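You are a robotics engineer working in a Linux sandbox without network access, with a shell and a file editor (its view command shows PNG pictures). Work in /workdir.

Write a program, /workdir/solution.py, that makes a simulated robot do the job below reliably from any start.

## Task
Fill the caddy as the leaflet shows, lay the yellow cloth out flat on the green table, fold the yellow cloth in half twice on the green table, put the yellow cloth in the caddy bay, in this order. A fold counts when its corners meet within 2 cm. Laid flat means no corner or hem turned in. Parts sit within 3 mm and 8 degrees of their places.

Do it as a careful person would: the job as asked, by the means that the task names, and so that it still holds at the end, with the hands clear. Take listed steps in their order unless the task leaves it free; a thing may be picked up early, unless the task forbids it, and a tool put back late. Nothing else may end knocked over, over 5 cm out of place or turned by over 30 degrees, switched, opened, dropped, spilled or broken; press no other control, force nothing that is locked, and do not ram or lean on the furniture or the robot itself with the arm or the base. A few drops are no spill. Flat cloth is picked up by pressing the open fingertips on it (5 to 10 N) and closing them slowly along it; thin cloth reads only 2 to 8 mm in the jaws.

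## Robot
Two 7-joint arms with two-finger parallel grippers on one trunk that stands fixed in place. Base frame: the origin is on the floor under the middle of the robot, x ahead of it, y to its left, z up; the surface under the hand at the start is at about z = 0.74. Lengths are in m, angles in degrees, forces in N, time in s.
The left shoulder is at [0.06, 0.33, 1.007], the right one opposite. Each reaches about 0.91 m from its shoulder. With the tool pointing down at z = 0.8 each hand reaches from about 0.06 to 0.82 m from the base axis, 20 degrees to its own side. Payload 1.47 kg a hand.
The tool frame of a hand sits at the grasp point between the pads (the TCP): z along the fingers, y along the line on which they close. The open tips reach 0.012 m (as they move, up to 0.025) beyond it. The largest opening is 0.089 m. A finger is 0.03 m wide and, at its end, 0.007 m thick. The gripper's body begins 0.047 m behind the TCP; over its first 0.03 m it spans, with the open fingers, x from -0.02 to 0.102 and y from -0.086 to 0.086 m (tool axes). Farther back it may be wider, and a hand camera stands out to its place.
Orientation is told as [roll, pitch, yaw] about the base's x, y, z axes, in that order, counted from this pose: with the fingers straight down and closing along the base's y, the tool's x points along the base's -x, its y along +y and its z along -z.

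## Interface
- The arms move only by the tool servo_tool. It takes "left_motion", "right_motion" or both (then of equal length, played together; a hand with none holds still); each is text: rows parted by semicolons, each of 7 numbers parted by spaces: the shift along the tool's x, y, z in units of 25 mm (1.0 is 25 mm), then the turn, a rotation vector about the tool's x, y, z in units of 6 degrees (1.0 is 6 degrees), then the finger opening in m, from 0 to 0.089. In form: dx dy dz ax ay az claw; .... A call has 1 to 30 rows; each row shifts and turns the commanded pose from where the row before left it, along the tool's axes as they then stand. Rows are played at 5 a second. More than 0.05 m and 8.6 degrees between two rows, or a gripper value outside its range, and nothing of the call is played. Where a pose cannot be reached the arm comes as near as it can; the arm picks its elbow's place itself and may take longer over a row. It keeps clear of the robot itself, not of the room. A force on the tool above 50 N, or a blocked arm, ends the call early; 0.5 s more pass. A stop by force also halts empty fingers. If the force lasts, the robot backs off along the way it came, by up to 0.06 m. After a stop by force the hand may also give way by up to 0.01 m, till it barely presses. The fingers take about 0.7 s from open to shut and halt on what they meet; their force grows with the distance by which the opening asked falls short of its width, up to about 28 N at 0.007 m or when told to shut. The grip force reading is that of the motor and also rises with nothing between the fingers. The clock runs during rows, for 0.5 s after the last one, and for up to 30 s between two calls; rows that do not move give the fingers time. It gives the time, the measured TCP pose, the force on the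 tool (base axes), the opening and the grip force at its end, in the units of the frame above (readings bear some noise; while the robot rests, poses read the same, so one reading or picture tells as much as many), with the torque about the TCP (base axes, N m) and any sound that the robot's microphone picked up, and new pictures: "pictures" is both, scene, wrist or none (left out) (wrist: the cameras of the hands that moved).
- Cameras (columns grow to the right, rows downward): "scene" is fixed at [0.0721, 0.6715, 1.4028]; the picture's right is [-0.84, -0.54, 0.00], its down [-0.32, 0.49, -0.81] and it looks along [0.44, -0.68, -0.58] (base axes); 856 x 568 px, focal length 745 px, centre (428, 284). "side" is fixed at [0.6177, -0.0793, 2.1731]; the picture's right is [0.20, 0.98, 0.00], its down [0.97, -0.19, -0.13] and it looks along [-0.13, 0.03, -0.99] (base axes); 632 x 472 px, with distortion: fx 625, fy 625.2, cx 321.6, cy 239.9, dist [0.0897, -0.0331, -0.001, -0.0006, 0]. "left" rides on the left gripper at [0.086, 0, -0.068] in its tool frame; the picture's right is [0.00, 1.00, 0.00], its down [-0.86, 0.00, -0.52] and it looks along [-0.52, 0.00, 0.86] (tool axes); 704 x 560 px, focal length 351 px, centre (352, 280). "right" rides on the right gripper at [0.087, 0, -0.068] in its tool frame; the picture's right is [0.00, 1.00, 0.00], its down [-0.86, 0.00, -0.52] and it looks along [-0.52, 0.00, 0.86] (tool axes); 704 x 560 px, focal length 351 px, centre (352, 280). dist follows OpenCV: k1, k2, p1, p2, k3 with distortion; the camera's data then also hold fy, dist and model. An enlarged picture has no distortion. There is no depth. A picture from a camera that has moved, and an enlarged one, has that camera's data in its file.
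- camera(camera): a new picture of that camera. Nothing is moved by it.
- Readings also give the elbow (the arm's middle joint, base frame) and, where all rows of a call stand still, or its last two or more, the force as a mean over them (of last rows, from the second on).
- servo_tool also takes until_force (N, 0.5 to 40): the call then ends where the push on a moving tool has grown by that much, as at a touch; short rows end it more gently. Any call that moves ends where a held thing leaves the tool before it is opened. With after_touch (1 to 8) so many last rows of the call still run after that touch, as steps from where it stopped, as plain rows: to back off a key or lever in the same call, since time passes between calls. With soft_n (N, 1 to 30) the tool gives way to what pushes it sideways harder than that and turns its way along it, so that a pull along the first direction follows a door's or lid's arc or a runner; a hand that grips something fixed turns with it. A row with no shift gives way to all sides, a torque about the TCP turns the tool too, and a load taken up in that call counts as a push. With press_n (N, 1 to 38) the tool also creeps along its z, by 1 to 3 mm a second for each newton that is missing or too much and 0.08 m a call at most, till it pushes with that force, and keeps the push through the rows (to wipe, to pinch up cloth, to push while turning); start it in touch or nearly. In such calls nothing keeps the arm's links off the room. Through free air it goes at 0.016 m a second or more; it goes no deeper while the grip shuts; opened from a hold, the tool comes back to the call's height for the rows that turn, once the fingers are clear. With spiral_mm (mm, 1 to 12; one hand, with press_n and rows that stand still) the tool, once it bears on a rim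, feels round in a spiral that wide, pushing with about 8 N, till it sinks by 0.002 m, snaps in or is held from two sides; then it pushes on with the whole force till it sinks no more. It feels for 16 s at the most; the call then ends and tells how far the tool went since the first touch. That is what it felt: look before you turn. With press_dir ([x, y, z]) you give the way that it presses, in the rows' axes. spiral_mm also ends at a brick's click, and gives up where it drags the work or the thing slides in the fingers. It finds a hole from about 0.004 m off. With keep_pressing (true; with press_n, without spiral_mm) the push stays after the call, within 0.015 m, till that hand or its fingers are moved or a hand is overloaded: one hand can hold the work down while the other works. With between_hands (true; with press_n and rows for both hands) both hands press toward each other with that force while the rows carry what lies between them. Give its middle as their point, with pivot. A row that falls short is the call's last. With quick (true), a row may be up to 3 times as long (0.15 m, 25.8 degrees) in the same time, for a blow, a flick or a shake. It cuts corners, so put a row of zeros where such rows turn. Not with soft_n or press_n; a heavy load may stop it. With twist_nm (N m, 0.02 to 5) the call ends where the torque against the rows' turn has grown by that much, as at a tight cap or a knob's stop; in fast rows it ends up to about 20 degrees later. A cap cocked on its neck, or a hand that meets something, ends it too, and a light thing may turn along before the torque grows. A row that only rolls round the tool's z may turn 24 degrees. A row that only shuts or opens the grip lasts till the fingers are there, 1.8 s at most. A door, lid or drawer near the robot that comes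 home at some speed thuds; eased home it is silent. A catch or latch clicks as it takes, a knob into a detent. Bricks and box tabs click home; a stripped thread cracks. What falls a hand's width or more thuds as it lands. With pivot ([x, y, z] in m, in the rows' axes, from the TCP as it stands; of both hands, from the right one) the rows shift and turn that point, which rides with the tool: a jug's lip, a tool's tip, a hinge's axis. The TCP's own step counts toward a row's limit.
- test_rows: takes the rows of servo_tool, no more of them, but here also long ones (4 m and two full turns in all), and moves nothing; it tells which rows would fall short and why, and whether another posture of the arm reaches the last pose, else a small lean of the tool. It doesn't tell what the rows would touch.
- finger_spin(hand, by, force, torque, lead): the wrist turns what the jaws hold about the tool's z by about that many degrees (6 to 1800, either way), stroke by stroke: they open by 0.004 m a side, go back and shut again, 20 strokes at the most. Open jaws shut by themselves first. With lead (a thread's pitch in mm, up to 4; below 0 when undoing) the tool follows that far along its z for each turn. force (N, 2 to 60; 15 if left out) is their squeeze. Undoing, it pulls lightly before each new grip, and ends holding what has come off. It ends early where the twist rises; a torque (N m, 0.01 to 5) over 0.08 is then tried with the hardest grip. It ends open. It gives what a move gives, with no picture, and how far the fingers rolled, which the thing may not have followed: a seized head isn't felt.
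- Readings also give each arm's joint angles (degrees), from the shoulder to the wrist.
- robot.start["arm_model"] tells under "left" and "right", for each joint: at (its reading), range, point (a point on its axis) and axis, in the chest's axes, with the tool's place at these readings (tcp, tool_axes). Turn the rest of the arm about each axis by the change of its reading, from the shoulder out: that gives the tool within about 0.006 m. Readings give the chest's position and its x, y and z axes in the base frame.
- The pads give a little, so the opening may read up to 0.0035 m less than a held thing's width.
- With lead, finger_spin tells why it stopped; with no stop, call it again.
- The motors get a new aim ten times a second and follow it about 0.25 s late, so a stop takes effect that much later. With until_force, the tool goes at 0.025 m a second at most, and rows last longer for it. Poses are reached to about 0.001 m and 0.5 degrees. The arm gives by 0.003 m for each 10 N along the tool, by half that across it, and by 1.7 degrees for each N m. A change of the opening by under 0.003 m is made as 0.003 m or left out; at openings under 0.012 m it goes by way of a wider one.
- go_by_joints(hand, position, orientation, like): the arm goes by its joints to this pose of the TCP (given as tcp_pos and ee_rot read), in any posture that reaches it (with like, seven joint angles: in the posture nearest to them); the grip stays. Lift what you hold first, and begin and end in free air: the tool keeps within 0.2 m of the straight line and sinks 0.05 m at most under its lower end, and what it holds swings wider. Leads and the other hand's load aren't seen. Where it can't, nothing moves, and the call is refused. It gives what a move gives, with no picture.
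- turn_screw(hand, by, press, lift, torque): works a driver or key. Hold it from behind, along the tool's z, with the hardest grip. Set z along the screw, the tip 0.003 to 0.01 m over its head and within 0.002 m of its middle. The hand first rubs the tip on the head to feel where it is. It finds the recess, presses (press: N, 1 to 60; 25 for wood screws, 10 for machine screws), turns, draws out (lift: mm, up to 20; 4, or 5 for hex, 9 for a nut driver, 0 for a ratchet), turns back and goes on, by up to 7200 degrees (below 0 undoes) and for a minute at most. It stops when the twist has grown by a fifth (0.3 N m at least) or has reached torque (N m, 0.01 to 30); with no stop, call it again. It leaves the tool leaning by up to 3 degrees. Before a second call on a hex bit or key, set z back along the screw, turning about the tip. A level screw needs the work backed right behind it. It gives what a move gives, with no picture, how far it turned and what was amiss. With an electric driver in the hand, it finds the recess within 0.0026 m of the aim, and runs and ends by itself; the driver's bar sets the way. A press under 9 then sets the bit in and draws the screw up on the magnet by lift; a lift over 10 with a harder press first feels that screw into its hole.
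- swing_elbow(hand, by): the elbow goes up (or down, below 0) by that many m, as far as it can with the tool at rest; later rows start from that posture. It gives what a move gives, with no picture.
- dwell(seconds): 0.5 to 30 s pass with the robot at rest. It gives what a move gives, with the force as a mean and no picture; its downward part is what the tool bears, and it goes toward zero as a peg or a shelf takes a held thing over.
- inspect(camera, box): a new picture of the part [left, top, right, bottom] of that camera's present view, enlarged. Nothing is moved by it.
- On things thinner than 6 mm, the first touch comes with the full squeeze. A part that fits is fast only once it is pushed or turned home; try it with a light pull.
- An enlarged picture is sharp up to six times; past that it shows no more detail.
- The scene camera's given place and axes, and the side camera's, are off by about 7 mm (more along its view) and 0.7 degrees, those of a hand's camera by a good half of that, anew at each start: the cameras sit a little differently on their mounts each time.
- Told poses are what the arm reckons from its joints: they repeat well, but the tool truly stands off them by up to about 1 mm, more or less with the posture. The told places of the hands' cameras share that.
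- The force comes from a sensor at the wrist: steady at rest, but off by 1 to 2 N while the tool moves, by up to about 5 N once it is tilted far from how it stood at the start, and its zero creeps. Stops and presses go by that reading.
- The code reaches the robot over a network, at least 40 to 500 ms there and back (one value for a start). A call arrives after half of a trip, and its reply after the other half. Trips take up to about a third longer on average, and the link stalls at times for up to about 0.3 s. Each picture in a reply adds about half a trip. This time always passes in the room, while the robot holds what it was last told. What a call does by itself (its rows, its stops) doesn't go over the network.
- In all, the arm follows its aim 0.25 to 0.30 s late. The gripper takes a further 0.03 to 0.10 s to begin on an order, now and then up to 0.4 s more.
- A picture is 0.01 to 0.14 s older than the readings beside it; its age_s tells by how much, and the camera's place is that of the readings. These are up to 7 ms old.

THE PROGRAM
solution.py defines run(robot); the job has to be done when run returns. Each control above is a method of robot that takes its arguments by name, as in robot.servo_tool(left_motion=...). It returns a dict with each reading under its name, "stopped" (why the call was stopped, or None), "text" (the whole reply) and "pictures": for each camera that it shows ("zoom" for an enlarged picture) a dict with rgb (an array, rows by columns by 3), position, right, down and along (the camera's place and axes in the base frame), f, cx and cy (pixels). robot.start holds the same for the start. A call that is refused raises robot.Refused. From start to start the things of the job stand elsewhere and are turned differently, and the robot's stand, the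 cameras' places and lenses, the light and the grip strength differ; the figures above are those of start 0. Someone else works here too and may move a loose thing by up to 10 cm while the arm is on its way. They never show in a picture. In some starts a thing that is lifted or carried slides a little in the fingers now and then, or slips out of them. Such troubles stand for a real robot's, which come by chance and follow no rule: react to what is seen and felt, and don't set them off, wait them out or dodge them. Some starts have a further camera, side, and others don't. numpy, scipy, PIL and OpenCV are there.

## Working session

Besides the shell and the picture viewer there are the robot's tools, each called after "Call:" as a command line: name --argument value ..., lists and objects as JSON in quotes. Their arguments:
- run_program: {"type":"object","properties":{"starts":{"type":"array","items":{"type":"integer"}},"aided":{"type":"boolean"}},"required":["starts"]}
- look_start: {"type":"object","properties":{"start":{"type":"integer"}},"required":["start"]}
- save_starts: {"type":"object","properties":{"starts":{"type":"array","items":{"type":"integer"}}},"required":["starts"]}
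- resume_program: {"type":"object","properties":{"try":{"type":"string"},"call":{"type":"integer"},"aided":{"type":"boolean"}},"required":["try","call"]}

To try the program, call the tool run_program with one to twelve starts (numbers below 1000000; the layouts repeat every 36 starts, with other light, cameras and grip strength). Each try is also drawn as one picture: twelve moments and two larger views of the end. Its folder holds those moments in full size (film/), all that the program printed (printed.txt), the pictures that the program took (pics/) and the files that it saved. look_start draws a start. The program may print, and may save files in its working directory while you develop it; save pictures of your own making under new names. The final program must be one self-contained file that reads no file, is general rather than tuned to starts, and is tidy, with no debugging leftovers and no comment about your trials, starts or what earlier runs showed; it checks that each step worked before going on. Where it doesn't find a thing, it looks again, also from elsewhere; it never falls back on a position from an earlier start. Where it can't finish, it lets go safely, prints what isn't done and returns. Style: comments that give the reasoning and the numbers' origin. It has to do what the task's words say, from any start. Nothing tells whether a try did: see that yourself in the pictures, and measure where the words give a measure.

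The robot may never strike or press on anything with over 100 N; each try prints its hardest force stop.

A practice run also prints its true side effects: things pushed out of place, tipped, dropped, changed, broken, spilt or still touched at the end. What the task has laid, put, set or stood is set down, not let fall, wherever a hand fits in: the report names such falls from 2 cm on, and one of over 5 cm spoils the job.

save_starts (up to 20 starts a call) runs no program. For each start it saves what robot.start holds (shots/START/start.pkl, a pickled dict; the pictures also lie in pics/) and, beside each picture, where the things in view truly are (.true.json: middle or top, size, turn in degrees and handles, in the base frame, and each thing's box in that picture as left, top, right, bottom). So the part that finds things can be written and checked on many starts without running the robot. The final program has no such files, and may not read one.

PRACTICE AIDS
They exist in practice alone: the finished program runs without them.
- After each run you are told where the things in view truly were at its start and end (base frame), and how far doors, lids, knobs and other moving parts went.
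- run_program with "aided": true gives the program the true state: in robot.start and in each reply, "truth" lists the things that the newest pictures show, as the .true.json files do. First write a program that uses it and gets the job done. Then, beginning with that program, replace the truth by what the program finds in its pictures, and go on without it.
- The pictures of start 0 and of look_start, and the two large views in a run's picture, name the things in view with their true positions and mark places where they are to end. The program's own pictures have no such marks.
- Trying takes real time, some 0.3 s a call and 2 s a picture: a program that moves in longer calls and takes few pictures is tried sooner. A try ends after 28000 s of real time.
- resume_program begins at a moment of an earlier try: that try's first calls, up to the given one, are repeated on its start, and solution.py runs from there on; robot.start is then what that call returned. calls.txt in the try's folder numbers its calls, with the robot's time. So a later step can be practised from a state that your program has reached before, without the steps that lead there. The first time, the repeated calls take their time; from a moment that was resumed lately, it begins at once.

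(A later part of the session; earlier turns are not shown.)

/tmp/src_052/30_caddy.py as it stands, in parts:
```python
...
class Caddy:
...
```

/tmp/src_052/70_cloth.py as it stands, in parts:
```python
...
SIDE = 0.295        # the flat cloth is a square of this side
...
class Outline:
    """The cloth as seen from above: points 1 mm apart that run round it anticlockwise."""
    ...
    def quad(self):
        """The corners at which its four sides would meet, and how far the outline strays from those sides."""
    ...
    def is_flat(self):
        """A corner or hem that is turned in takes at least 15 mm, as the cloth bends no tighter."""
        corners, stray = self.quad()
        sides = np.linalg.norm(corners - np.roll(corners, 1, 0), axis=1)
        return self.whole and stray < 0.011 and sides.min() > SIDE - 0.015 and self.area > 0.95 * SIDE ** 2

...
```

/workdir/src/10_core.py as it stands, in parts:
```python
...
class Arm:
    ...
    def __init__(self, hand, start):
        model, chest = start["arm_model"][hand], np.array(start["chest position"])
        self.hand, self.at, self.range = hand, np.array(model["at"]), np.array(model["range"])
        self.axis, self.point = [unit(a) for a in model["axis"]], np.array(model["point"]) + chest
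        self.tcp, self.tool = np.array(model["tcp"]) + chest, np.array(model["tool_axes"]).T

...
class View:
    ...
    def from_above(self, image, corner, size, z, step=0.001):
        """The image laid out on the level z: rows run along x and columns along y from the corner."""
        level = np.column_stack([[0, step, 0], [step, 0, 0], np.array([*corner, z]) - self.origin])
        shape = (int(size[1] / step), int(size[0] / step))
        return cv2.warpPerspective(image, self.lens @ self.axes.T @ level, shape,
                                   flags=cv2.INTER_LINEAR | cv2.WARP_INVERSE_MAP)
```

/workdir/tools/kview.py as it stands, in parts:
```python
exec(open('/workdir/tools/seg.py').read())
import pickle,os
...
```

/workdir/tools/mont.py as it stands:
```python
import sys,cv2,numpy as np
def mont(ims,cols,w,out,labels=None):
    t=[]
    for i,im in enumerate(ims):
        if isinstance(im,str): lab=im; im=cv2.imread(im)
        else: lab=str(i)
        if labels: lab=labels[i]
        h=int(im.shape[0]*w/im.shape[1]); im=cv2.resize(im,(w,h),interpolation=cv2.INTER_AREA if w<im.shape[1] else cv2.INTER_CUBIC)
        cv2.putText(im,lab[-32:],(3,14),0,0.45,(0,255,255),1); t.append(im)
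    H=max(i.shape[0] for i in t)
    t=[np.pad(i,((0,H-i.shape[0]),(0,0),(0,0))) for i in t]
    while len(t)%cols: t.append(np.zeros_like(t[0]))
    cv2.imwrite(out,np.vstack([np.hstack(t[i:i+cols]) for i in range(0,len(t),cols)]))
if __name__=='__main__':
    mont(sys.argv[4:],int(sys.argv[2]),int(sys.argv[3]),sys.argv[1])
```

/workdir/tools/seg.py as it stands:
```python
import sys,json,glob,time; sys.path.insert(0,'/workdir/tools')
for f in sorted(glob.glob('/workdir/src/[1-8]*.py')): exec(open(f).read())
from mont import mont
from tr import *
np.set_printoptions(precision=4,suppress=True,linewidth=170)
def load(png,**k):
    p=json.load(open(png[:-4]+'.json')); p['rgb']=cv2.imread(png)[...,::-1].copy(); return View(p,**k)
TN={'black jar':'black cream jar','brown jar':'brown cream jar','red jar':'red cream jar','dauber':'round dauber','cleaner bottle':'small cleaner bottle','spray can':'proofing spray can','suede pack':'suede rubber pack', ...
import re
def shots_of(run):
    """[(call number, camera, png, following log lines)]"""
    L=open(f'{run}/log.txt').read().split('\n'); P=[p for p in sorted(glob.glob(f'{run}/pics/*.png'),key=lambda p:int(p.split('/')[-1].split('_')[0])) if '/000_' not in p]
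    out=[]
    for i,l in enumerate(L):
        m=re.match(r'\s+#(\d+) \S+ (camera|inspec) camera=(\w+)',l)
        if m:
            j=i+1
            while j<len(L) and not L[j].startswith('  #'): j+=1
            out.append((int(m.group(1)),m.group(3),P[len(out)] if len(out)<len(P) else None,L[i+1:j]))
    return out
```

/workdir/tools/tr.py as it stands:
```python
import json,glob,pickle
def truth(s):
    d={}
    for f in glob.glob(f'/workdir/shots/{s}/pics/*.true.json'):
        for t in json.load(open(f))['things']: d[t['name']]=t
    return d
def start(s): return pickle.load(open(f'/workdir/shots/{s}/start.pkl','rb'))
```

Call:
run_program --starts '[72,73,74,75,77,80,86,88,92,94,101,103]'

```text
start 72: the program ran to its end; ended at 981 s after 561 calls; force stops 0; side effects: none; picture: runs/053_start72/film.png
truly, at the start (base frame, m): black cream jar middle [0.624, -0.269, 0.765], turned 148.0 degrees; brown cream jar middle [0.366, -0.242, 0.765], turned 126.0 degrees; red cream jar middle [0.53, -0.237, 0.765], turned -140.0 degrees; round dauber middle [0.543, -0.324, 0.775], turned -176.0 degrees; small cleaner bottle middle [0.306, -0.398, 0.796], turned -63.0 degrees; proofing spray can middle [0.452, -0.28, 0.801], turned -170.0 degrees; suede rubber pack middle [0.471, -0.421, 0.77], turned 37.0 degrees; lace pack middle [0.381, -0.323, 0.776], turned -64.0 degrees; yellow cloth middle [0.435, 0.275, 0.761], its own corners [[0.502, 0.338, 0.75], [0.496, 0.23, 0.741], [0.489, 0.199, 0.741], [0.344, 0.357, 0.741]], 23% lying open; green table top [0.62, 0.08, 0.74], turned -90.0 degrees; caddy bay top [0.422, -0.06, 0.746], turned -90.0 degrees; wooden caddy middle [0.48, -0.06, 0.758], turned -90.0 degrees; leaflet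 middle [0.82, -0.129, 0.873], turned -96.0 degrees
truly, at the end (base frame, m): black cream jar middle [0.543, 0.033, 0.781], turned -132.0 degrees; brown cream jar middle [0.543, -0.028, 0.781], turned 176.0 degrees; red cream jar middle [0.543, -0.091, 0.781], turned -100.0 degrees; round dauber middle [0.542, -0.151, 0.791], turned -176.0 degrees; small cleaner bottle middle [0.604, 0.032, 0.806], turned -63.0 degrees; proofing spray can middle [0.604, -0.029, 0.811], turned -170.0 degrees; suede rubber pack middle [0.605, -0.09, 0.78], turned -90.0 degrees; lace pack middle [0.604, -0.152, 0.786], turned -90.0 degrees; yellow cloth middle [0.418, -0.055, 0.75], its own corners [[0.485, -0.133, 0.747], [0.485, -0.13, 0.748], [0.484, -0.132, 0.752], [0.487, -0.116, 0.759]], 26% lying open; green table top [0.62, 0.08, 0.74], turned -90.0 degrees; caddy bay top [0.422, -0.06, 0.746], turned -90.0 degrees
 248 s: 8 of 8 parts are in the caddy
 517 s: the cloth lies flat
 620 s: the corners of the second fold do not meet
 782 s: the cloth lies flat
 981 s: the caddy is filled, and the cloth lies folded in its bay

start 73: the program ran to its end; ended at 2980 s after 1478 calls; force stops 0; side effects: none; picture: runs/053_start73/film.png
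truly, at the start (base frame, m): black cream jar middle [0.573, -0.269, 0.765], turned -172.0 degrees; brown cream jar middle [0.263, -0.174, 0.765], turned 69.0 degrees; red cream jar middle [0.678, -0.154, 0.765], turned 44.0 degrees; round dauber middle [0.604, -0.112, 0.775], turned 142.0 degrees; small cleaner bottle middle [0.417, -0.19, 0.796], turned -79.0 degrees; proofing spray can middle [0.48, -0.108, 0.801], turned 58.0 degrees; suede rubber pack middle [0.312, -0.285, 0.77], turned -115.0 degrees; lace pack middle [0.336, -0.128, 0.776], turned -49.0 degrees; yellow cloth middle [0.51, 0.366, 0.76], its own corners [[0.557, 0.44, 0.741], [0.567, 0.345, 0.741], [0.588, 0.327, 0.741], [0.411, 0.407, 0.741]], 21% lying open; green table top [0.57, 0.23, 0.74], turned -90.0 degrees; caddy bay top [0.373, 0.09, 0.746], turned -90.0 degrees; wooden caddy middle [0.43, 0.09, 0.758], turned -90.0 degrees; leaflet middle [0.763, 0.126, 0.873], turned -92.0 degrees
truly, at the end (base frame, m): black cream jar middle [0.493, 0.183, 0.781], turned -161.0 degrees; brown cream jar middle [0.493, 0.12, 0.781], turned -13.0 degrees; red cream jar middle [0.492, 0.06, 0.781], turned 42.0 degrees; round dauber middle [0.493, -0.003, 0.791], turned 142.0 degrees; small cleaner bottle middle [0.554, 0.181, 0.806], turned -80.0 degrees; proofing spray can middle [0.554, 0.121, 0.811], turned 58.0 degrees; suede rubber pack middle [0.554, 0.059, 0.78], turned 90.0 degrees; lace pack middle [0.555, -0.002, 0.786], turned -90.0 degrees; yellow cloth middle [0.401, 0.483, 0.752], its own corners [[0.402, 0.55, 0.742], [0.379, 0.295, 0.759], [0.313, 0.47, 0.741], [0.446, 0.625, 0.741]], 52% lying open; green table top [0.57, 0.23, 0.74], turned -90.0 degrees; caddy bay top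 [0.373, 0.09, 0.746], turned -90.0 degrees
 174 s: lace pack: stopped (right hand): the held thing left the tool; the commanded pose is now the measured one
 209 s: lace pack: it was not found
 232 s: lace pack: it was not found
 256 s: lace pack: it was not found
 281 s: lace pack: it was not found
 337 s: brown jar: stopped in row 2 (right hand): the arm was blocked (forearm on something outside); the commanded pose is now the measured one
 467 s: lace pack: it was not found
 489 s: lace pack: it was not found
 511 s: lace pack: it was not found
 534 s: lace pack: it was not found
 557 s: lace pack: it was not found
 557 s: 7 of 8 parts are in the caddy
2972 s: it did not come to lie flat
2972 s: it did not come to lie flat
2972 s: it did not come to lie flat
2972 s: it did not come to lie flat
2972 s: it did not come to lie flat
2972 s: it did not come to lie flat
2972 s: it did not come to lie flat
2972 s: it did not come to lie flat
2972 s: it did not come to lie flat
2972 s: it did not come to lie flat
2972 s: it did not come to lie flat
2972 s: it did not come to lie flat
Not done: the lace pack is not in the caddy: it was not found
Not done: the cloth is not folded and in the bay: it did not come to lie flat

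start 74: the program ran to its end; ended at 1146 s after 656 calls; force stops 0; side effects: none; picture: runs/053_start74/film.png
truly, at the start (base frame, m): black cream jar middle [0.367, -0.265, 0.765], turned 18.0 degrees; brown cream jar middle [0.514, -0.305, 0.765], turned 97.0 degrees; red cream jar middle [0.658, -0.263, 0.765], turned 54.0 degrees; round dauber middle [0.448, -0.36, 0.775], turned -120.0 degrees; small cleaner bottle middle [0.388, -0.186, 0.796], turned -15.0 degrees; proofing spray can middle [0.64, -0.188, 0.801], turned 159.0 degrees; suede rubber pack middle [0.633, -0.384, 0.77], turned -20.0 degrees; lace pack middle [0.519, -0.23, 0.776], turned 81.0 degrees; yellow cloth middle [0.561, 0.349, 0.76], its own corners [[0.613, 0.41, 0.759], [0.606, 0.337, 0.743], [0.629, 0.33, 0.774], [0.449, 0.409, 0.741]], 23% lying open; green table top [0.67, 0.13, 0.74], turned -90.0 degrees; caddy bay top [0.472, -0.01, 0.746], turned -90.0 degrees; wooden caddy middle [0.53, -0.01, 0.758], turned -90.0 degrees; leaflet middle [0.842, 0.016, 0.873], turned -92.0 degrees
truly, at the end (base frame, m): black cream jar middle [0.593, 0.082, 0.781], turned 98.0 degrees; brown cream jar middle [0.592, 0.021, 0.781], turned 147.0 degrees; red cream jar middle [0.593, -0.041, 0.781], turned 94.0 degrees; round dauber middle [0.593, -0.103, 0.791], turned -120.0 degrees; small cleaner bottle middle [0.654, 0.082, 0.806], turned -15.0 degrees; proofing spray can middle [0.654, 0.021, 0.811], turned 159.0 degrees; suede rubber pack middle [0.654, -0.04, 0.78], turned -90.0 degrees; lace pack middle [0.654, -0.103, 0.786], turned 90.0 degrees; yellow cloth middle [0.468, -0.009, 0.75], its own corners [[0.537, -0.08, 0.752], [0.537, -0.079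, 0.761], [0.539, -0.071, 0.763], [0.525, -0.067, 0.747]], 27% lying open; green table top [0.67, 0.13, 0.74], turned -90.0 degrees; caddy bay top [0.472, -0.01, 0.746], turned -90.0 degrees
 241 s: 8 of 8 parts are in the caddy
 496 s: the cloth lies flat
 598 s: the corners of the second fold do not meet
 948 s: the cloth lies flat
1146 s: the caddy is filled, and the cloth lies folded in its bay

start 75: the program ran to its end; ended at 1331 s after 668 calls; force stops 0; side effects: none; picture: runs/053_start75/film.png
truly, at the start (base frame, m): black cream jar middle [0.785, -0.209, 0.765], turned 72.0 degrees; brown cream jar middle [0.391, -0.19, 0.765], turned -124.0 degrees; red cream jar middle [0.455, -0.28, 0.765], turned 36.0 degrees; round dauber middle [0.661, -0.313, 0.775], turned -100.0 degrees; small cleaner bottle middle [0.661, -0.138, 0.796], turned -85.0 degrees; proofing spray can middle [0.466, -0.183, 0.801], turned 43.0 degrees; suede rubber pack middle [0.584, -0.277, 0.77], turned -149.0 degrees; lace pack middle [0.601, -0.185, 0.776], turned 95.0 degrees; yellow cloth middle [0.6, 0.43, 0.759], its own corners [[0.675, 0.483, 0.744], [0.644, 0.382, 0.742], [0.642, 0.367, 0.742], [0.534, 0.533, 0.741]], 22% lying open; green table top [0.67, 0.18, 0.74], turned -90.0 degrees; caddy bay top [0.473, 0.04, 0.746], turned -90.0 degrees; wooden caddy middle [0.53, 0.04, 0.758], turned -90.0 degrees
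truly, at the end (base frame, m): black cream jar middle [0.593, 0.133, 0.781], turned 72.0 degrees; brown cream jar middle [0.592, 0.07, 0.781], turned -104.0 degrees; red cream jar middle [0.593, 0.01, 0.781], turned 75.0 degrees; round dauber middle [0.594, -0.053, 0.791], turned -100.0 degrees; small cleaner bottle middle [0.654, 0.132, 0.806], turned -85.0 degrees; proofing spray can middle [0.654, 0.072, 0.811], turned 43.0 degrees; suede rubber pack middle [0.654, 0.009, 0.78], turned 90.0 degrees; lace pack middle [0.654, -0.053, 0.786], turned 90.0 degrees; yellow cloth middle [0.468, 0.037, 0.75], its own corners [[0.534, -0.037, 0.749], [0.52, -0.022, 0.747], [0.535, -0.024, 0.757], [0.53, -0.032, 0.756]], 26% lying open; green table top [0.67, 0.18, 0.74], turned -90.0 degrees; caddy bay top [0.473, 0.04, 0.746], turned -90.0 degrees
 280 s: 8 of 8 parts are in the caddy
1099 s: the cloth lies flat
1331 s: the caddy is filled, and the cloth lies folded in its bay

start 77: the program ran to its end; ended at 1261 s after 724 calls; force stops 0; side effects: none; picture: runs/053_start77/film.png
truly, at the start (base frame, m): black cream jar middle [0.695, -0.332, 0.765], turned 79.0 degrees; brown cream jar middle [0.456, -0.431, 0.765], turned -20.0 degrees; red cream jar middle [0.603, -0.27, 0.765], turned 91.0 degrees; round dauber middle [0.542, -0.231, 0.775], turned -157.0 degrees; small cleaner bottle middle [0.643, -0.436, 0.796], turned 141.0 degrees; proofing spray can middle [0.514, -0.35, 0.801], turned 164.0 degrees; suede rubber pack middle [0.742, -0.225, 0.77], turned -158.0 degrees; lace pack middle [0.552, -0.413, 0.776], turned 95.0 degrees; yellow cloth middle [0.675, 0.236, 0.763], its own corners [[0.73, 0.307, 0.746], [0.732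, 0.189, 0.741], [0.727, 0.159, 0.741], [0.584, 0.315, 0.749]], 22% lying open; green table top [0.72, 0.08, 0.74], turned -90.0 degrees; caddy bay top [0.522, -0.06, 0.746], turned -90.0 degrees; wooden caddy middle [0.58, -0.06, 0.758], turned -90.0 degrees
truly, at the end (base frame, m): black cream jar middle [0.643, 0.033, 0.781], turned 158.0 degrees; brown cream jar middle [0.642, -0.03, 0.781], turned 30.0 degrees; red cream jar middle [0.643, -0.091, 0.781], turned 131.0 degrees; round dauber middle [0.642, -0.152, 0.791], turned -158.0 degrees; small cleaner bottle middle [0.705, 0.033, 0.806], turned 122.0 degrees; proofing spray can middle [0.704, -0.029, 0.811], turned 165.0 degrees; suede rubber pack middle [0.704, -0.091, 0.78], turned 90.0 degrees; lace pack middle [0.704, -0.152, 0.786], turned 89.0 degrees; yellow cloth middle [0.517, -0.065, 0.75], its own corners [[0.588, -0.133, 0.751], [0.59, -0.131, 0.752], [0.588, -0.128, 0.762], [0.573, -0.12, 0.747]], 27% lying open; green table top [0.72, 0.08, 0.74], turned -90.0 degrees; caddy bay top [0.522, -0.06, 0.746], turned -90.0 degrees
 252 s: 8 of 8 parts are in the caddy
 570 s: the cloth lies flat
 690 s: the corners of the second fold do not meet
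1043 s: the cloth lies flat
1261 s: the caddy is filled, and the cloth lies folded in its bay

start 80: the program ran to its end; ended at 722 s after 434 calls; force stops 0; side effects: none; picture: runs/053_start80/film.png
truly, at the start (base frame, m): black cream jar middle [0.507, -0.466, 0.765], turned -96.0 degrees; brown cream jar middle [0.629, -0.282, 0.765], turned 105.0 degrees; red cream jar middle [0.484, -0.369, 0.765], turned 172.0 degrees; round dauber middle [0.414, -0.407, 0.775], turned -100.0 degrees; small cleaner bottle middle [0.674, -0.501, 0.796], turned 134.0 degrees; proofing spray can middle [0.733, -0.423, 0.801], turned -83.0 degrees; suede rubber pack middle [0.422, -0.34, 0.77], turned -175.0 degrees; lace pack middle [0.673, -0.42, 0.776], turned 57.0 degrees; yellow cloth middle [0.581, 0.231, 0.762], its own corners [[0.641, 0.308, 0.745], [0.622, 0.219, 0.741], [0.644, 0.213, 0.746], [0.448, 0.263, 0.748]], 21% lying open; green table top [0.67, 0.03, 0.74], turned -90.0 degrees; caddy bay top [0.472, -0.11, 0.746], turned -90.0 degrees; wooden caddy middle [0.53, -0.11, 0.758], turned -90.0 degrees
truly, at the end (base frame, m): black cream jar middle [0.592, -0.018, 0.781], turned -18.0 degrees; brown cream jar middle [0.593, -0.079, 0.781], turned 126.0 degrees; red cream jar middle [0.593, -0.141, 0.781], turned -146.0 degrees; round dauber middle [0.592, -0.203, 0.791], turned -99.0 degrees; small cleaner bottle middle [0.655, -0.017, 0.806], turned 134.0 degrees; proofing spray can middle [0.654, -0.08, 0.811], turned -83.0 degrees; suede rubber pack middle [0.654, -0.141, 0.78], turned 90.0 degrees; lace pack middle [0.654, -0.203, 0.786], turned 91.0 degrees; yellow cloth middle [0.465, -0.111, 0.749], its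 own corners [[0.533, -0.179, 0.752], [0.534, -0.179, 0.75], [0.539, -0.171, 0.76], [0.537, -0.179, 0.761]], 26% lying open; green table top [0.67, 0.03, 0.74], turned -90.0 degrees; caddy bay top [0.472, -0.11, 0.746], turned -90.0 degrees
 241 s: 8 of 8 parts are in the caddy
 508 s: the cloth lies flat
 722 s: the caddy is filled, and the cloth lies folded in its bay

start 86: the program ran to its end; ended at 670 s after 377 calls; force stops 0; side effects: none; picture: runs/053_start86/film.png
truly, at the start (base frame, m): black cream jar middle [0.661, -0.271, 0.765], turned -38.0 degrees; brown cream jar middle [0.631, -0.355, 0.765], turned -106.0 degrees; red cream jar middle [0.378, -0.352, 0.765], turned 23.0 degrees; round dauber middle [0.471, -0.246, 0.775], turned -168.0 degrees; small cleaner bottle middle [0.373, -0.243, 0.796], turned -170.0 degrees; proofing spray can middle [0.726, -0.138, 0.801], turned -99.0 degrees; suede rubber pack middle [0.566, -0.211, 0.77], turned 170.0 degrees; lace pack middle [0.468, -0.309, 0.776], turned -11.0 degrees; yellow cloth middle [0.538, 0.337, 0.759], its own corners [[0.616, 0.367, 0.744], [0.564, 0.304, 0.741], [0.577, 0.262, 0.744], [0.477, 0.453, 0.741]], 21% lying open; green table top [0.67, 0.13, 0.74], turned -90.0 degrees; caddy bay top [0.472, -0.01, 0.746], turned -90.0 degrees; wooden caddy middle [0.53, -0.01, 0.758], turned -90.0 degrees; leaflet middle [0.87, -0.028, 0.873], turned -90.0 degrees
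truly, at the end (base frame, m): black cream jar middle [0.592, 0.082, 0.781], turned 41.0 degrees; brown cream jar middle [0.593, 0.02, 0.781], turned -57.0 degrees; red cream jar middle [0.592, -0.041, 0.781], turned 63.0 degrees; round dauber middle [0.592, -0.102, 0.791], turned -168.0 degrees; small cleaner bottle middle [0.654, 0.081, 0.806], turned -170.0 degrees; proofing spray can middle [0.654, 0.02, 0.811], turned -99.0 degrees; suede rubber pack middle [0.654, -0.041, 0.78], turned 90.0 degrees; lace pack middle [0.654, -0.103, 0.786], turned -90.0 degrees; yellow cloth middle [0.464, -0.008, 0.749], its own corners [[0.529, -0.084, 0.747], [0.533, -0.081, 0.75], [0.531, -0.083, 0.753], [0.532, -0.073, 0.754]], 26% lying open; green table top [0.67, 0.13, 0.74], turned -90.0 degrees; caddy bay top [0.473, -0.01, 0.746], turned -90.0 degrees
 271 s: 8 of 8 parts are in the caddy
 444 s: the cloth lies flat
 670 s: the caddy is filled, and the cloth lies folded in its bay

start 88: the program ran to its end; ended at 710 s after 400 calls; force stops 0; side effects: none; picture: runs/053_start88/film.png
truly, at the start (base frame, m): black cream jar middle [0.62, -0.311, 0.765], turned 138.0 degrees; brown cream jar middle [0.313, -0.379, 0.765], turned -138.0 degrees; red cream jar middle [0.526, -0.342, 0.765], turned 27.0 degrees; round dauber middle [0.496, -0.411, 0.775], turned 161.0 degrees; small cleaner bottle middle [0.62, -0.107, 0.796], turned -67.0 degrees; proofing spray can middle [0.348, -0.241, 0.801], turned -41.0 degrees; suede rubber pack middle [0.577, -0.187, 0.77], turned -162.0 degrees; lace pack middle [0.463, -0.207, 0.776], turned -102.0 degrees; yellow cloth middle [0.432, 0.283, 0.761], its own corners [[0.475, 0.357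, 0.751], [0.493, 0.262, 0.741], [0.501, 0.239, 0.754], [0.307, 0.302, 0.741]], 22% lying open; green table top [0.57, 0.13, 0.74], turned -90.0 degrees; caddy bay top [0.372, -0.01, 0.746], turned -90.0 degrees; wooden caddy middle [0.43, -0.01, 0.758], turned -90.0 degrees; leaflet middle [0.762, -0.034, 0.873], turned -90.0 degrees
truly, at the end (base frame, m): black cream jar middle [0.493, 0.082, 0.781], turned -145.0 degrees; brown cream jar middle [0.493, 0.02, 0.781], turned -38.0 degrees; red cream jar middle [0.493, -0.041, 0.781], turned 67.0 degrees; round dauber middle [0.493, -0.101, 0.791], turned 161.0 degrees; small cleaner bottle middle [0.554, 0.083, 0.806], turned -68.0 degrees; proofing spray can middle [0.555, 0.021, 0.811], turned -41.0 degrees; suede rubber pack middle [0.555, -0.041, 0.78], turned 90.0 degrees; lace pack middle [0.554, -0.103, 0.786], turned -90.0 degrees; yellow cloth middle [0.368, -0.007, 0.75], its own corners [[0.438, -0.077, 0.749], [0.439, -0.08, 0.747], [0.435, -0.073, 0.763], [0.435, -0.081, 0.75]], 27% lying open; green table top [0.57, 0.13, 0.74], turned -90.0 degrees; caddy bay top [0.373, -0.01, 0.746], turned -90.0 degrees
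 271 s: 8 of 8 parts are in the caddy
 488 s: the cloth lies flat
 710 s: the caddy is filled, and the cloth lies folded in its bay

start 92: the program ran to its end; ended at 791 s after 453 calls; force stops 0; side effects: none; picture: runs/053_start92/film.png
truly, at the start (base frame, m): black cream jar middle [0.56, -0.352, 0.765], turned -9.0 degrees; brown cream jar middle [0.556, -0.503, 0.765], turned 106.0 degrees; red cream jar middle [0.459, -0.334, 0.765], turned -16.0 degrees; round dauber middle [0.417, -0.494, 0.775], turned 24.0 degrees; small cleaner bottle middle [0.706, -0.422, 0.796], turned -146.0 degrees; proofing spray can middle [0.489, -0.421, 0.801], turned 152.0 degrees; suede rubber pack middle [0.37, -0.326, 0.77], turned 30.0 degrees; lace pack middle [0.67, -0.355, 0.776], turned 176.0 degrees; yellow cloth middle [0.597, 0.209, 0.762], its own corners [[0.669, 0.247, 0.745], [0.637, 0.163, 0.742], [0.64, 0.133, 0.741], [0.518, 0.297, 0.763]], 20% lying open; green table top [0.67, -0.02, 0.74], turned -90.0 degrees; caddy bay top [0.472, -0.16, 0.746], turned -90.0 degrees; wooden caddy middle [0.53, -0.16, 0.758], turned -90.0 degrees
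truly, at the end (base frame, m): black cream jar middle [0.592, -0.068, 0.781], turned 71.0 degrees; brown cream jar middle [0.592, -0.13, 0.781], turned 157.0 degrees; red cream jar middle [0.593, -0.19, 0.781], turned 14.0 degrees; round dauber middle [0.593, -0.253, 0.791], turned 25.0 degrees; small cleaner bottle middle [0.655, -0.068, 0.806], turned -146.0 degrees; proofing spray can middle [0.655, -0.129, 0.811], turned 152.0 degrees; suede rubber pack middle [0.654, -0.19, 0.78], turned -90.0 degrees; lace pack middle [0.654, -0.252, 0.786], turned 90.0 degrees; yellow cloth middle [0.464, -0.158, 0.75], its own corners [[0.532, -0.229, 0.755], [0.54, -0.222, 0.759], [0.536, -0.219, 0.766], [0.532, -0.23, 0.75]], 28% lying open; green table top [0.67, -0.02, 0.74], turned -90.0 degrees; caddy bay top [0.473, -0.16, 0.746], turned -90.0 degrees
 254 s: 8 of 8 parts are in the caddy
 588 s: the cloth lies flat
 790 s: the caddy is filled, and the cloth lies folded in its bay

start 94: the program ran to its end; ended at 2586 s after 1519 calls; force stops 0; side effects: none; picture: runs/053_start94/film.png
truly, at the start (base frame, m): black cream jar middle [0.585, -0.49, 0.765], turned -153.0 degrees; brown cream jar middle [0.725, -0.497, 0.765], turned 105.0 degrees; red cream jar middle [0.623, -0.571, 0.765], turned -126.0 degrees; round dauber middle [0.512, -0.527, 0.775], turned -57.0 degrees; small cleaner bottle middle [0.662, -0.657, 0.796], turned -3.0 degrees; proofing spray can middle [0.822, -0.448, 0.801], turned -92.0 degrees; suede rubber pack middle [0.603, -0.694, 0.77], turned -98.0 degrees; lace pack middle [0.548, -0.618, 0.776], turned 26.0 degrees; yellow cloth middle [0.606, 0.038, 0.762], its own corners [[0.681, 0.099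, 0.759], [0.646, -0.001, 0.741], [0.658, -0.017, 0.748], [0.503, 0.118, 0.741]], 21% lying open; green table top [0.77, -0.17, 0.74], turned -90.0 degrees; caddy bay top [0.572, -0.31, 0.746], turned -90.0 degrees
truly, at the end (base frame, m): black cream jar middle [0.693, -0.217, 0.781], turned -73.0 degrees; brown cream jar middle [0.692, -0.28, 0.781], turned -24.0 degrees; red cream jar middle [0.693, -0.34, 0.781], turned -126.0 degrees; round dauber middle [0.693, -0.403, 0.791], turned -56.0 degrees; small cleaner bottle middle [0.754, -0.219, 0.806], turned 2.0 degrees; proofing spray can middle [0.755, -0.28, 0.811], turned -72.0 degrees; suede rubber pack middle [0.754, -0.34, 0.78], turned 90.0 degrees; lace pack middle [0.754, -0.402, 0.786], turned 90.0 degrees; yellow cloth middle [0.581, -0.292, 0.752], its own corners [[0.633, -0.367, 0.769], [0.628, -0.342, 0.772], [0.655, -0.37, 0.747], [0.646, -0.356, 0.767]], 27% lying open; green table top [0.77, -0.17, 0.74], turned -90.0 degrees; caddy bay top [0.573, -0.31, 0.746], turned -90.0 degrees
 244 s: 8 of 8 parts are in the caddy
 464 s: the cloth lies flat
 591 s: the corners of the second fold do not meet
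1344 s: the cloth lies flat
1525 s: the cloth's corners have come apart in the bay
2408 s: the cloth lies flat
Not done: the corners of the second fold do not meet
Not done: the cloth's corners have come apart in the bay

start 101: the program ran to its end; ended at 709 s after 421 calls; force stops 0; side effects: none; picture: runs/053_start101/film.png
truly, at the start (base frame, m): black cream jar middle [0.779, -0.397, 0.765], turned 149.0 degrees; brown cream jar middle [0.521, -0.452, 0.765], turned -72.0 degrees; red cream jar middle [0.554, -0.534, 0.765], turned 7.0 degrees; round dauber middle [0.598, -0.386, 0.775], turned 52.0 degrees; small cleaner bottle middle [0.576, -0.606, 0.796], turned 82.0 degrees; proofing spray can middle [0.756, -0.494, 0.801], turned -158.0 degrees; suede rubber pack middle [0.425, -0.405, 0.77], turned 76.0 degrees; lace pack middle [0.358, -0.479, 0.776], turned 53.0 degrees; yellow cloth middle [0.538, 0.152, 0.761], its own corners [[0.639, 0.181, 0.761], [0.58, 0.102, 0.743], [0.574, 0.086, 0.741], [0.479, 0.257, 0.741]], 23% lying open; green table top [0.67, -0.07, 0.74], turned -90.0 degrees; caddy bay top [0.472, -0.21, 0.746], turned -90.0 degrees; wooden caddy middle [0.53, -0.21, 0.758], turned -90.0 degrees; leaflet middle [0.819, -0.128, 0.873], turned -89.0 degrees
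truly, at the end (base frame, m): black cream jar middle [0.594, -0.118, 0.781], turned -101.0 degrees; brown cream jar middle [0.593, -0.18, 0.781], turned -22.0 degrees; red cream jar middle [0.593, -0.24, 0.781], turned 47.0 degrees; round dauber middle [0.594, -0.303, 0.791], turned 52.0 degrees; small cleaner bottle middle [0.654, -0.118, 0.806], turned 82.0 degrees; proofing spray can middle [0.655, -0.179, 0.811], turned -159.0 degrees; suede rubber pack middle [0.654, -0.24, 0.78], turned -90.0 degrees; lace pack middle [0.654, -0.302, 0.786], turned 90.0 degrees; yellow cloth middle [0.468, -0.214, 0.751], its own corners [[0.536, -0.282, 0.761], [0.533, -0.287, 0.75], [0.537, -0.286, 0.749], [0.539, -0.285, 0.747]], 27% lying open; green table top [0.67, -0.07, 0.74], turned -90.0 degrees; caddy bay top [0.472, -0.21, 0.746], turned -90.0 degrees
 269 s: 8 of 8 parts are in the caddy
 511 s: the cloth lies flat
 709 s: the caddy is filled, and the cloth lies folded in its bay

start 103: the program ran to its end; ended at 868 s after 527 calls; force stops 0; side effects: none; picture: runs/053_start103/film.png
truly, at the start (base frame, m): black cream jar middle [0.489, -0.364, 0.765], turned 157.0 degrees; brown cream jar middle [0.685, -0.467, 0.765], turned 156.0 degrees; red cream jar middle [0.732, -0.383, 0.765], turned 140.0 degrees; round dauber middle [0.459, -0.245, 0.775], turned -96.0 degrees; small cleaner bottle middle [0.721, -0.265, 0.796], turned -28.0 degrees; proofing spray can middle [0.621, -0.278, 0.801], turned 85.0 degrees; suede rubber pack middle [0.476, -0.304, 0.77], turned 164.0 degrees; lace pack middle [0.911, -0.292, 0.776], turned 176.0 degrees; yellow cloth middle [0.697, 0.337, 0.76], its own corners [[0.737, 0.412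, 0.742], [0.731, 0.325, 0.741], [0.757, 0.302, 0.745], [0.569, 0.365, 0.741]], 20% lying open; green table top [0.77, 0.08, 0.74], turned -90.0 degrees; caddy bay top [0.572, -0.06, 0.746], turned -90.0 degrees
truly, at the end (base frame, m): black cream jar middle [0.693, 0.032, 0.781], turned 84.0 degrees; brown cream jar middle [0.692, -0.03, 0.781], turned 176.0 degrees; red cream jar middle [0.693, -0.09, 0.781], turned 180.0 degrees; round dauber middle [0.693, -0.152, 0.791], turned -96.0 degrees; small cleaner bottle middle [0.755, 0.032, 0.806], turned -68.0 degrees; proofing spray can middle [0.755, -0.029, 0.811], turned 85.0 degrees; suede rubber pack middle [0.754, -0.092, 0.78], turned -90.0 degrees; lace pack middle [0.754, -0.152, 0.786], turned -90.0 degrees; yellow cloth middle [0.568, -0.059, 0.75], its own corners [[0.634, -0.123, 0.765], [0.638, -0.129, 0.755], [0.639, -0.129, 0.749], [0.639, -0.129, 0.747]], 27% lying open; green table top [0.77, 0.08, 0.74], turned -90.0 degrees; caddy bay top [0.572, -0.06, 0.746], turned -90.0 degrees
 238 s: 8 of 8 parts are in the caddy
 663 s: the cloth lies flat
 868 s: the caddy is filled, and the cloth lies folded in its bay
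```

```bash
cd /workdir && cp solution.py /tmp/solution_053.py && cp -r src /tmp/src_053 && ls runs/053_start73 && cat > tools/endgap.py <<'E'
import numpy as np,sys
iu=np.triu_indices(4,1)
for l in sys.stdin:
    if not l.strip(): continue
    s,c=l.split(' ',1); c=np.array(eval(c)); print(s,'3D %.1f  2D %.1f'%(1000*np.linalg.norm(c[:,None]-c,axis=2)[iu].max(),1000*np.linalg.norm(c[:,None,:2]-c[:,:2],axis=2)[iu].max()),'z',((c[:,2]-.747)*1000).round())
E
python3 tools/endgap.py <<'E'
72 [[0.485, -0.133, 0.747], [0.485, -0.13, 0.748], [0.484, -0.132, 0.752], [0.487, -0.116, 0.759]]
74 [[0.537, -0.08, 0.752], [0.537, -0.079, 0.761], [0.539, -0.071, 0.763], [0.525, -0.067, 0.747]]
75 [[0.534, -0.037, 0.749], [0.52, -0.022, 0.747], [0.535, -0.024, 0.757], [0.53, -0.032, 0.756]]
77 [[0.588, -0.133, 0.751], [0.59, -0.131, 0.752], [0.588, -0.128, 0.762], [0.573, -0.12, 0.747]]
80 [[0.533, -0.179, 0.752], [0.534, -0.179, 0.75], [0.539, -0.171, 0.76], [0.537, -0.179, 0.761]]
86 [[0.529, -0.084, 0.747], [0.533, -0.081, 0.75], [0.531, -0.083, 0.753], [0.532, -0.073, 0.754]]
88 [[0.438, -0.077, 0.749], [0.439, -0.08, 0.747], [0.435, -0.073, 0.763], [0.435, -0.081, 0.75]]
92 [[0.532, -0.229, 0.755], [0.54, -0.222, 0.759], [0.536, -0.219, 0.766], [0.532, -0.23, 0.75]]
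94 [[0.633, -0.367, 0.769], [0.628, -0.342, 0.772], [0.655, -0.37, 0.747], [0.646, -0.356, 0.767]]
101 [[0.536, -0.282, 0.761], [0.533, -0.287, 0.75], [0.537, -0.286, 0.749], [0.539, -0.285, 0.747]]
103 [[0.634, -0.123, 0.765], [0.638, -0.129, 0.755], [0.639, -0.129, 0.749], [0.639, -0.129, 0.747]]
E
head -5 runs/053_start73/calls.txt | cut -c1-250; ls runs/053_start73/pics | wc -l
```

```text
calls.txt
film
film.png
pics
printed.txt
solution.py
72 3D 20.9  2D 17.1 z [ 0.  1.  5. 12.]
74 3D 22.0  2D 17.7 z [ 5. 14. 16.  0.]
75 3D 20.6  2D 20.5 z [ 2.  0. 10.  9.]
77 3D 22.7  2D 20.2 z [ 4.  5. 15.  0.]
80 3D 13.7  2D 10.0 z [ 5.  3. 13. 14.]
86 3D 13.4  2D 11.4 z [0. 3. 6. 7.]
88 3D 17.9  2D 8.1 z [ 2.  0. 16.  3.]
92 3D 19.8  2D 11.7 z [ 8. 12. 19.  3.]
94 3D 46.2  2D 38.9 z [22. 25.  0. 20.]
101 3D 14.6  2D 6.3 z [14.  3.  2.  0.]
103 3D 19.6  2D 7.8 z [18.  8.  2.  0.]
1 0.2 s camera
2 0.9 s camera
3 1.6 s camera
4 5.3 s go_by_joints
5 8.3 s go_by_joints
424
```

View /workdir/runs/053_start73/film.png

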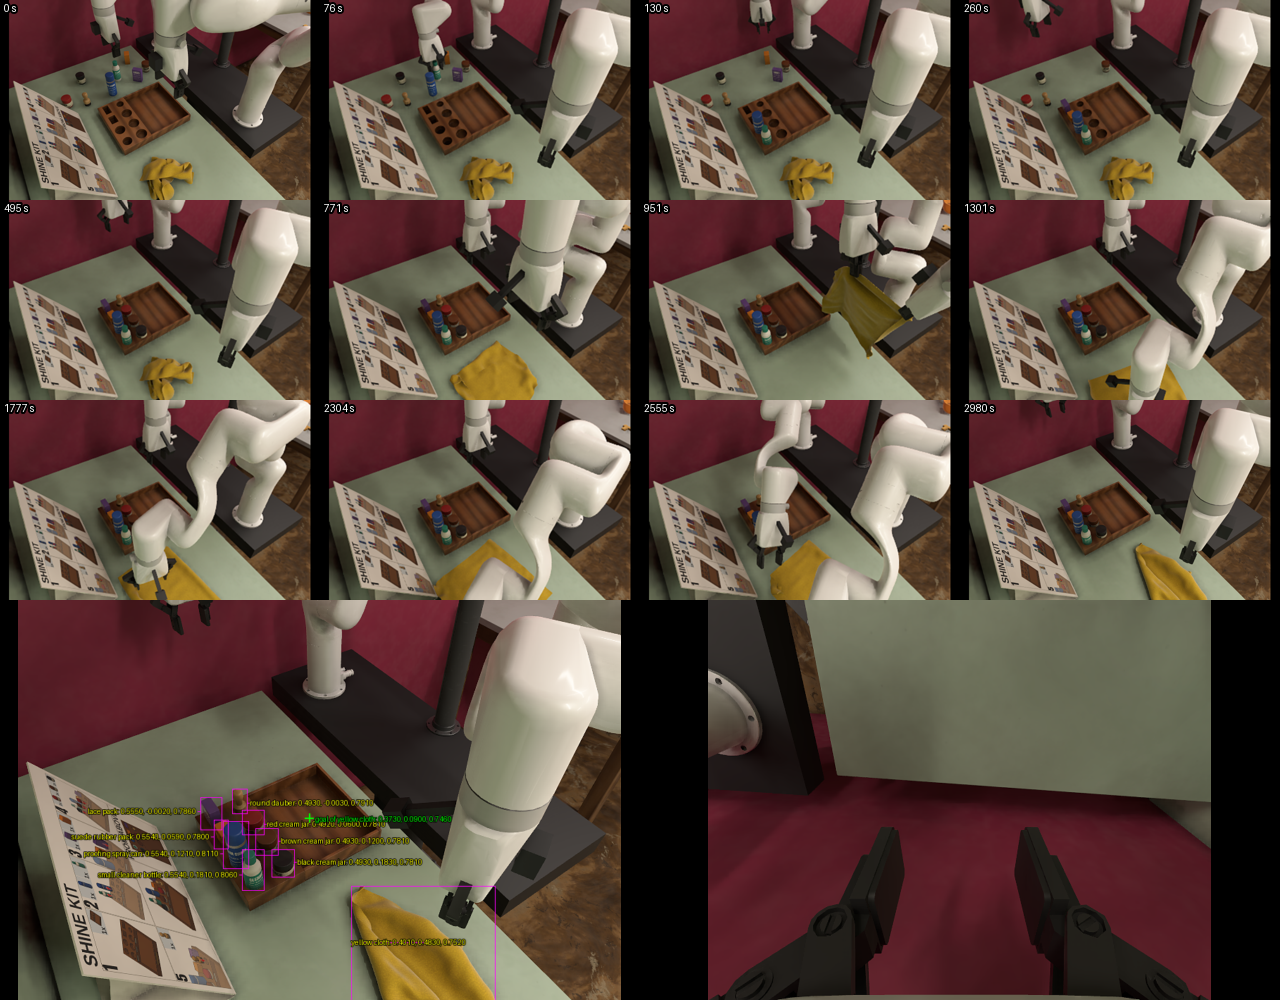

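```bash
cd /workdir && cat > tools/tops.py <<'E'
# montage of the top views of the cloth in an unaided try: tops.py run cx cy out [first last]
exec(open('/workdir/tools/seg.py').read())
import types
run,cx,cy,out=sys.argv[1],float(sys.argv[2]),float(sys.argv[3]),sys.argv[4]
lo,hi=(int(sys.argv[5]),int(sys.argv[6])) if len(sys.argv)>5 else (0,1e9)
b=types.SimpleNamespace(front=cx-0.21,caddy=Caddy((cx,cy),0))
calls=[l.split() for l in open(run+'/calls.txt')]; cams=[c for c in calls if c[3] in('camera','inspect')]
P=sorted([p for p in glob.glob(run+'/pics/*.png') if '/000_' not in p],key=lambda p:int(p.split('/')[-1].split('_')[0]))
tiles=[]
for p,c in zip(P,cams):
    if not lo<=float(c[1])<=hi or 'scene' in p: continue
    j=json.load(open(p[:-4]+'.json'))
    if j['position'][2]<1.0 or ('right' in p and j['position'][2]<1.05): continue
    v=load(p)
    try: o=Outline(v,b)
    except Exception: continue
    if o.area<0.012: continue
    c0=np.array([cx-0.25,cy+0.06 if o.middle[1]>cy+0.12 else cy-0.3])
    im=np.clip(v.from_above(v.image,c0,(0.48,0.56),o.z)*1.3,0,255).astype(np.uint8)[::-1,::-1].copy()
    q,st=o.quad()
    cv2.putText(im,'%s %ss'%(c[0],c[1].split('.')[0]),(5,35),0,1.2,(255,255,255),3)
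    cv2.putText(im,'%.0f%% s%.0f %s'%(100*o.area/SIDE**2,min(999,1000*st),'FLAT' if o.is_flat() else '' if o.whole else 'cut'),(5,470),0,1.2,(255,255,255),3)
    tiles.append(cv2.resize(im,(210,180),interpolation=cv2.INTER_AREA)); print(c[0],c[1],p.split('/')[-1],'%.2f %.3f'%(o.area/SIDE**2,st),o.is_flat(),file=sys.stderr)
n=8; tiles+=[tiles[0]*0]*(-len(tiles)%n)
cv2.imwrite(out,np.vstack([np.hstack(tiles[i:i+n]) for i in range(0,len(tiles),n)])[...,::-1])
E
python3 tools/tops.py runs/053_start73 0.43 0.09 v/t73.png 557 3000 2>/tmp/t73.txt; wc -l /tmp/t73.txt; tail -3 /tmp/t73.txt
```

```text
78 /tmp/t73.txt
1431 2871.8 1507_left.png 0.79 0.004 False
1459 2931.8 1535_left.png 0.72 0.004 False
1461 2934.5 1537_left.png 0.81 0.014 False
```

View /workdir/v/t73.png

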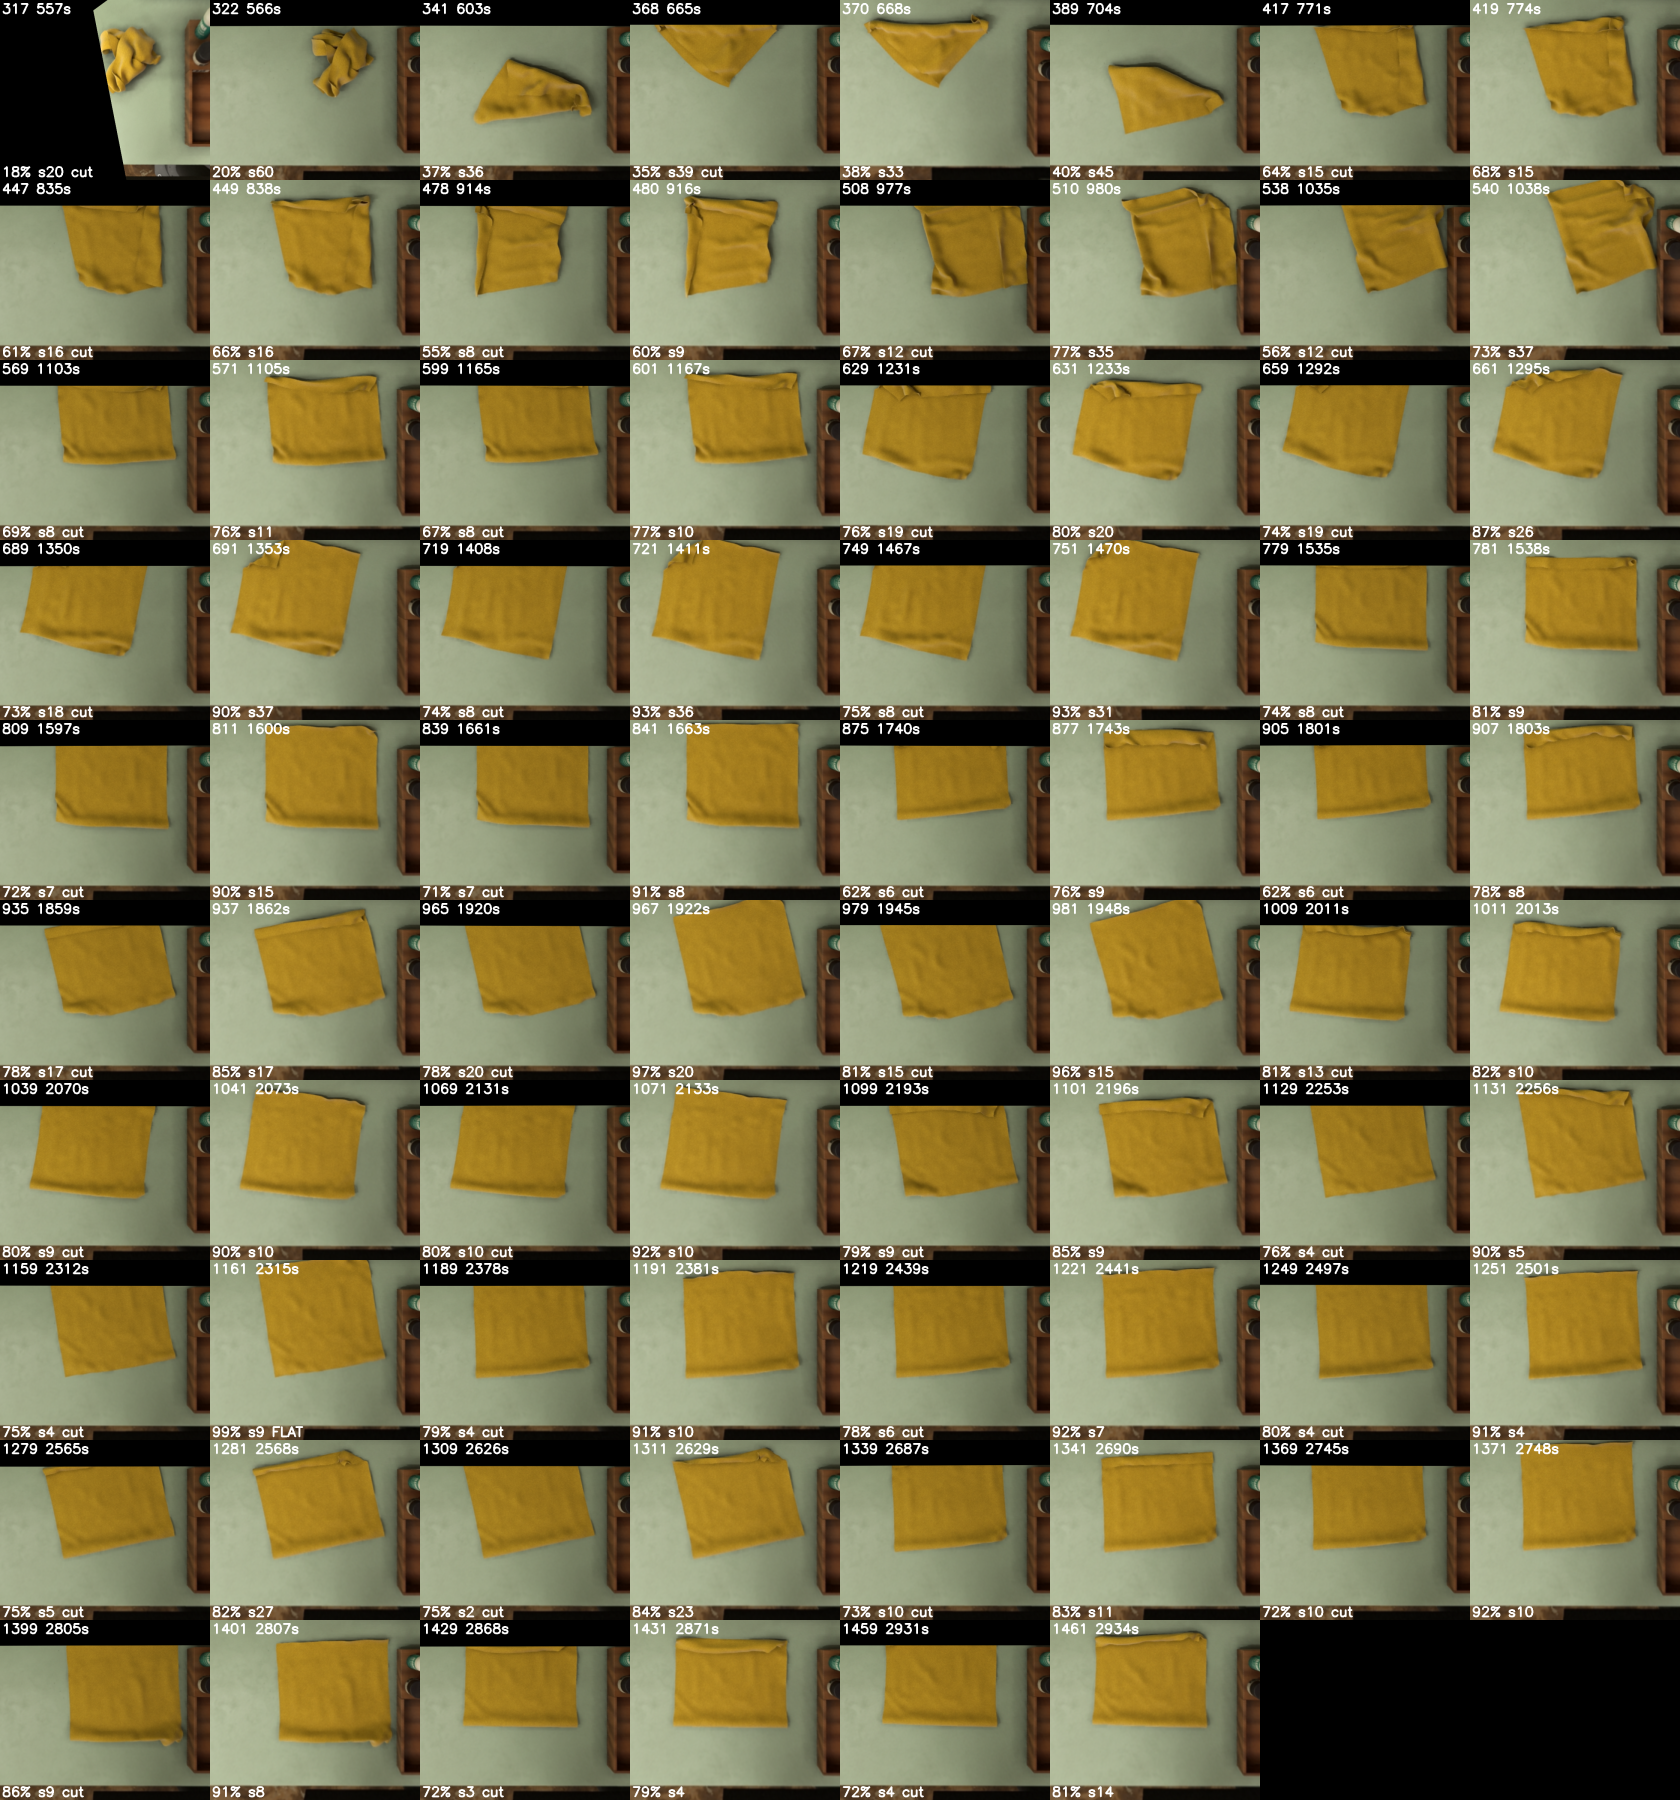

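```bash
cd /workdir && python3 tools/tops.py runs/053_start94 0.63 -0.31 v/t94.png 244 3000 2>/tmp/t94.txt; wc -l /tmp/t94.txt
```

```text
88 /tmp/t94.txt
```

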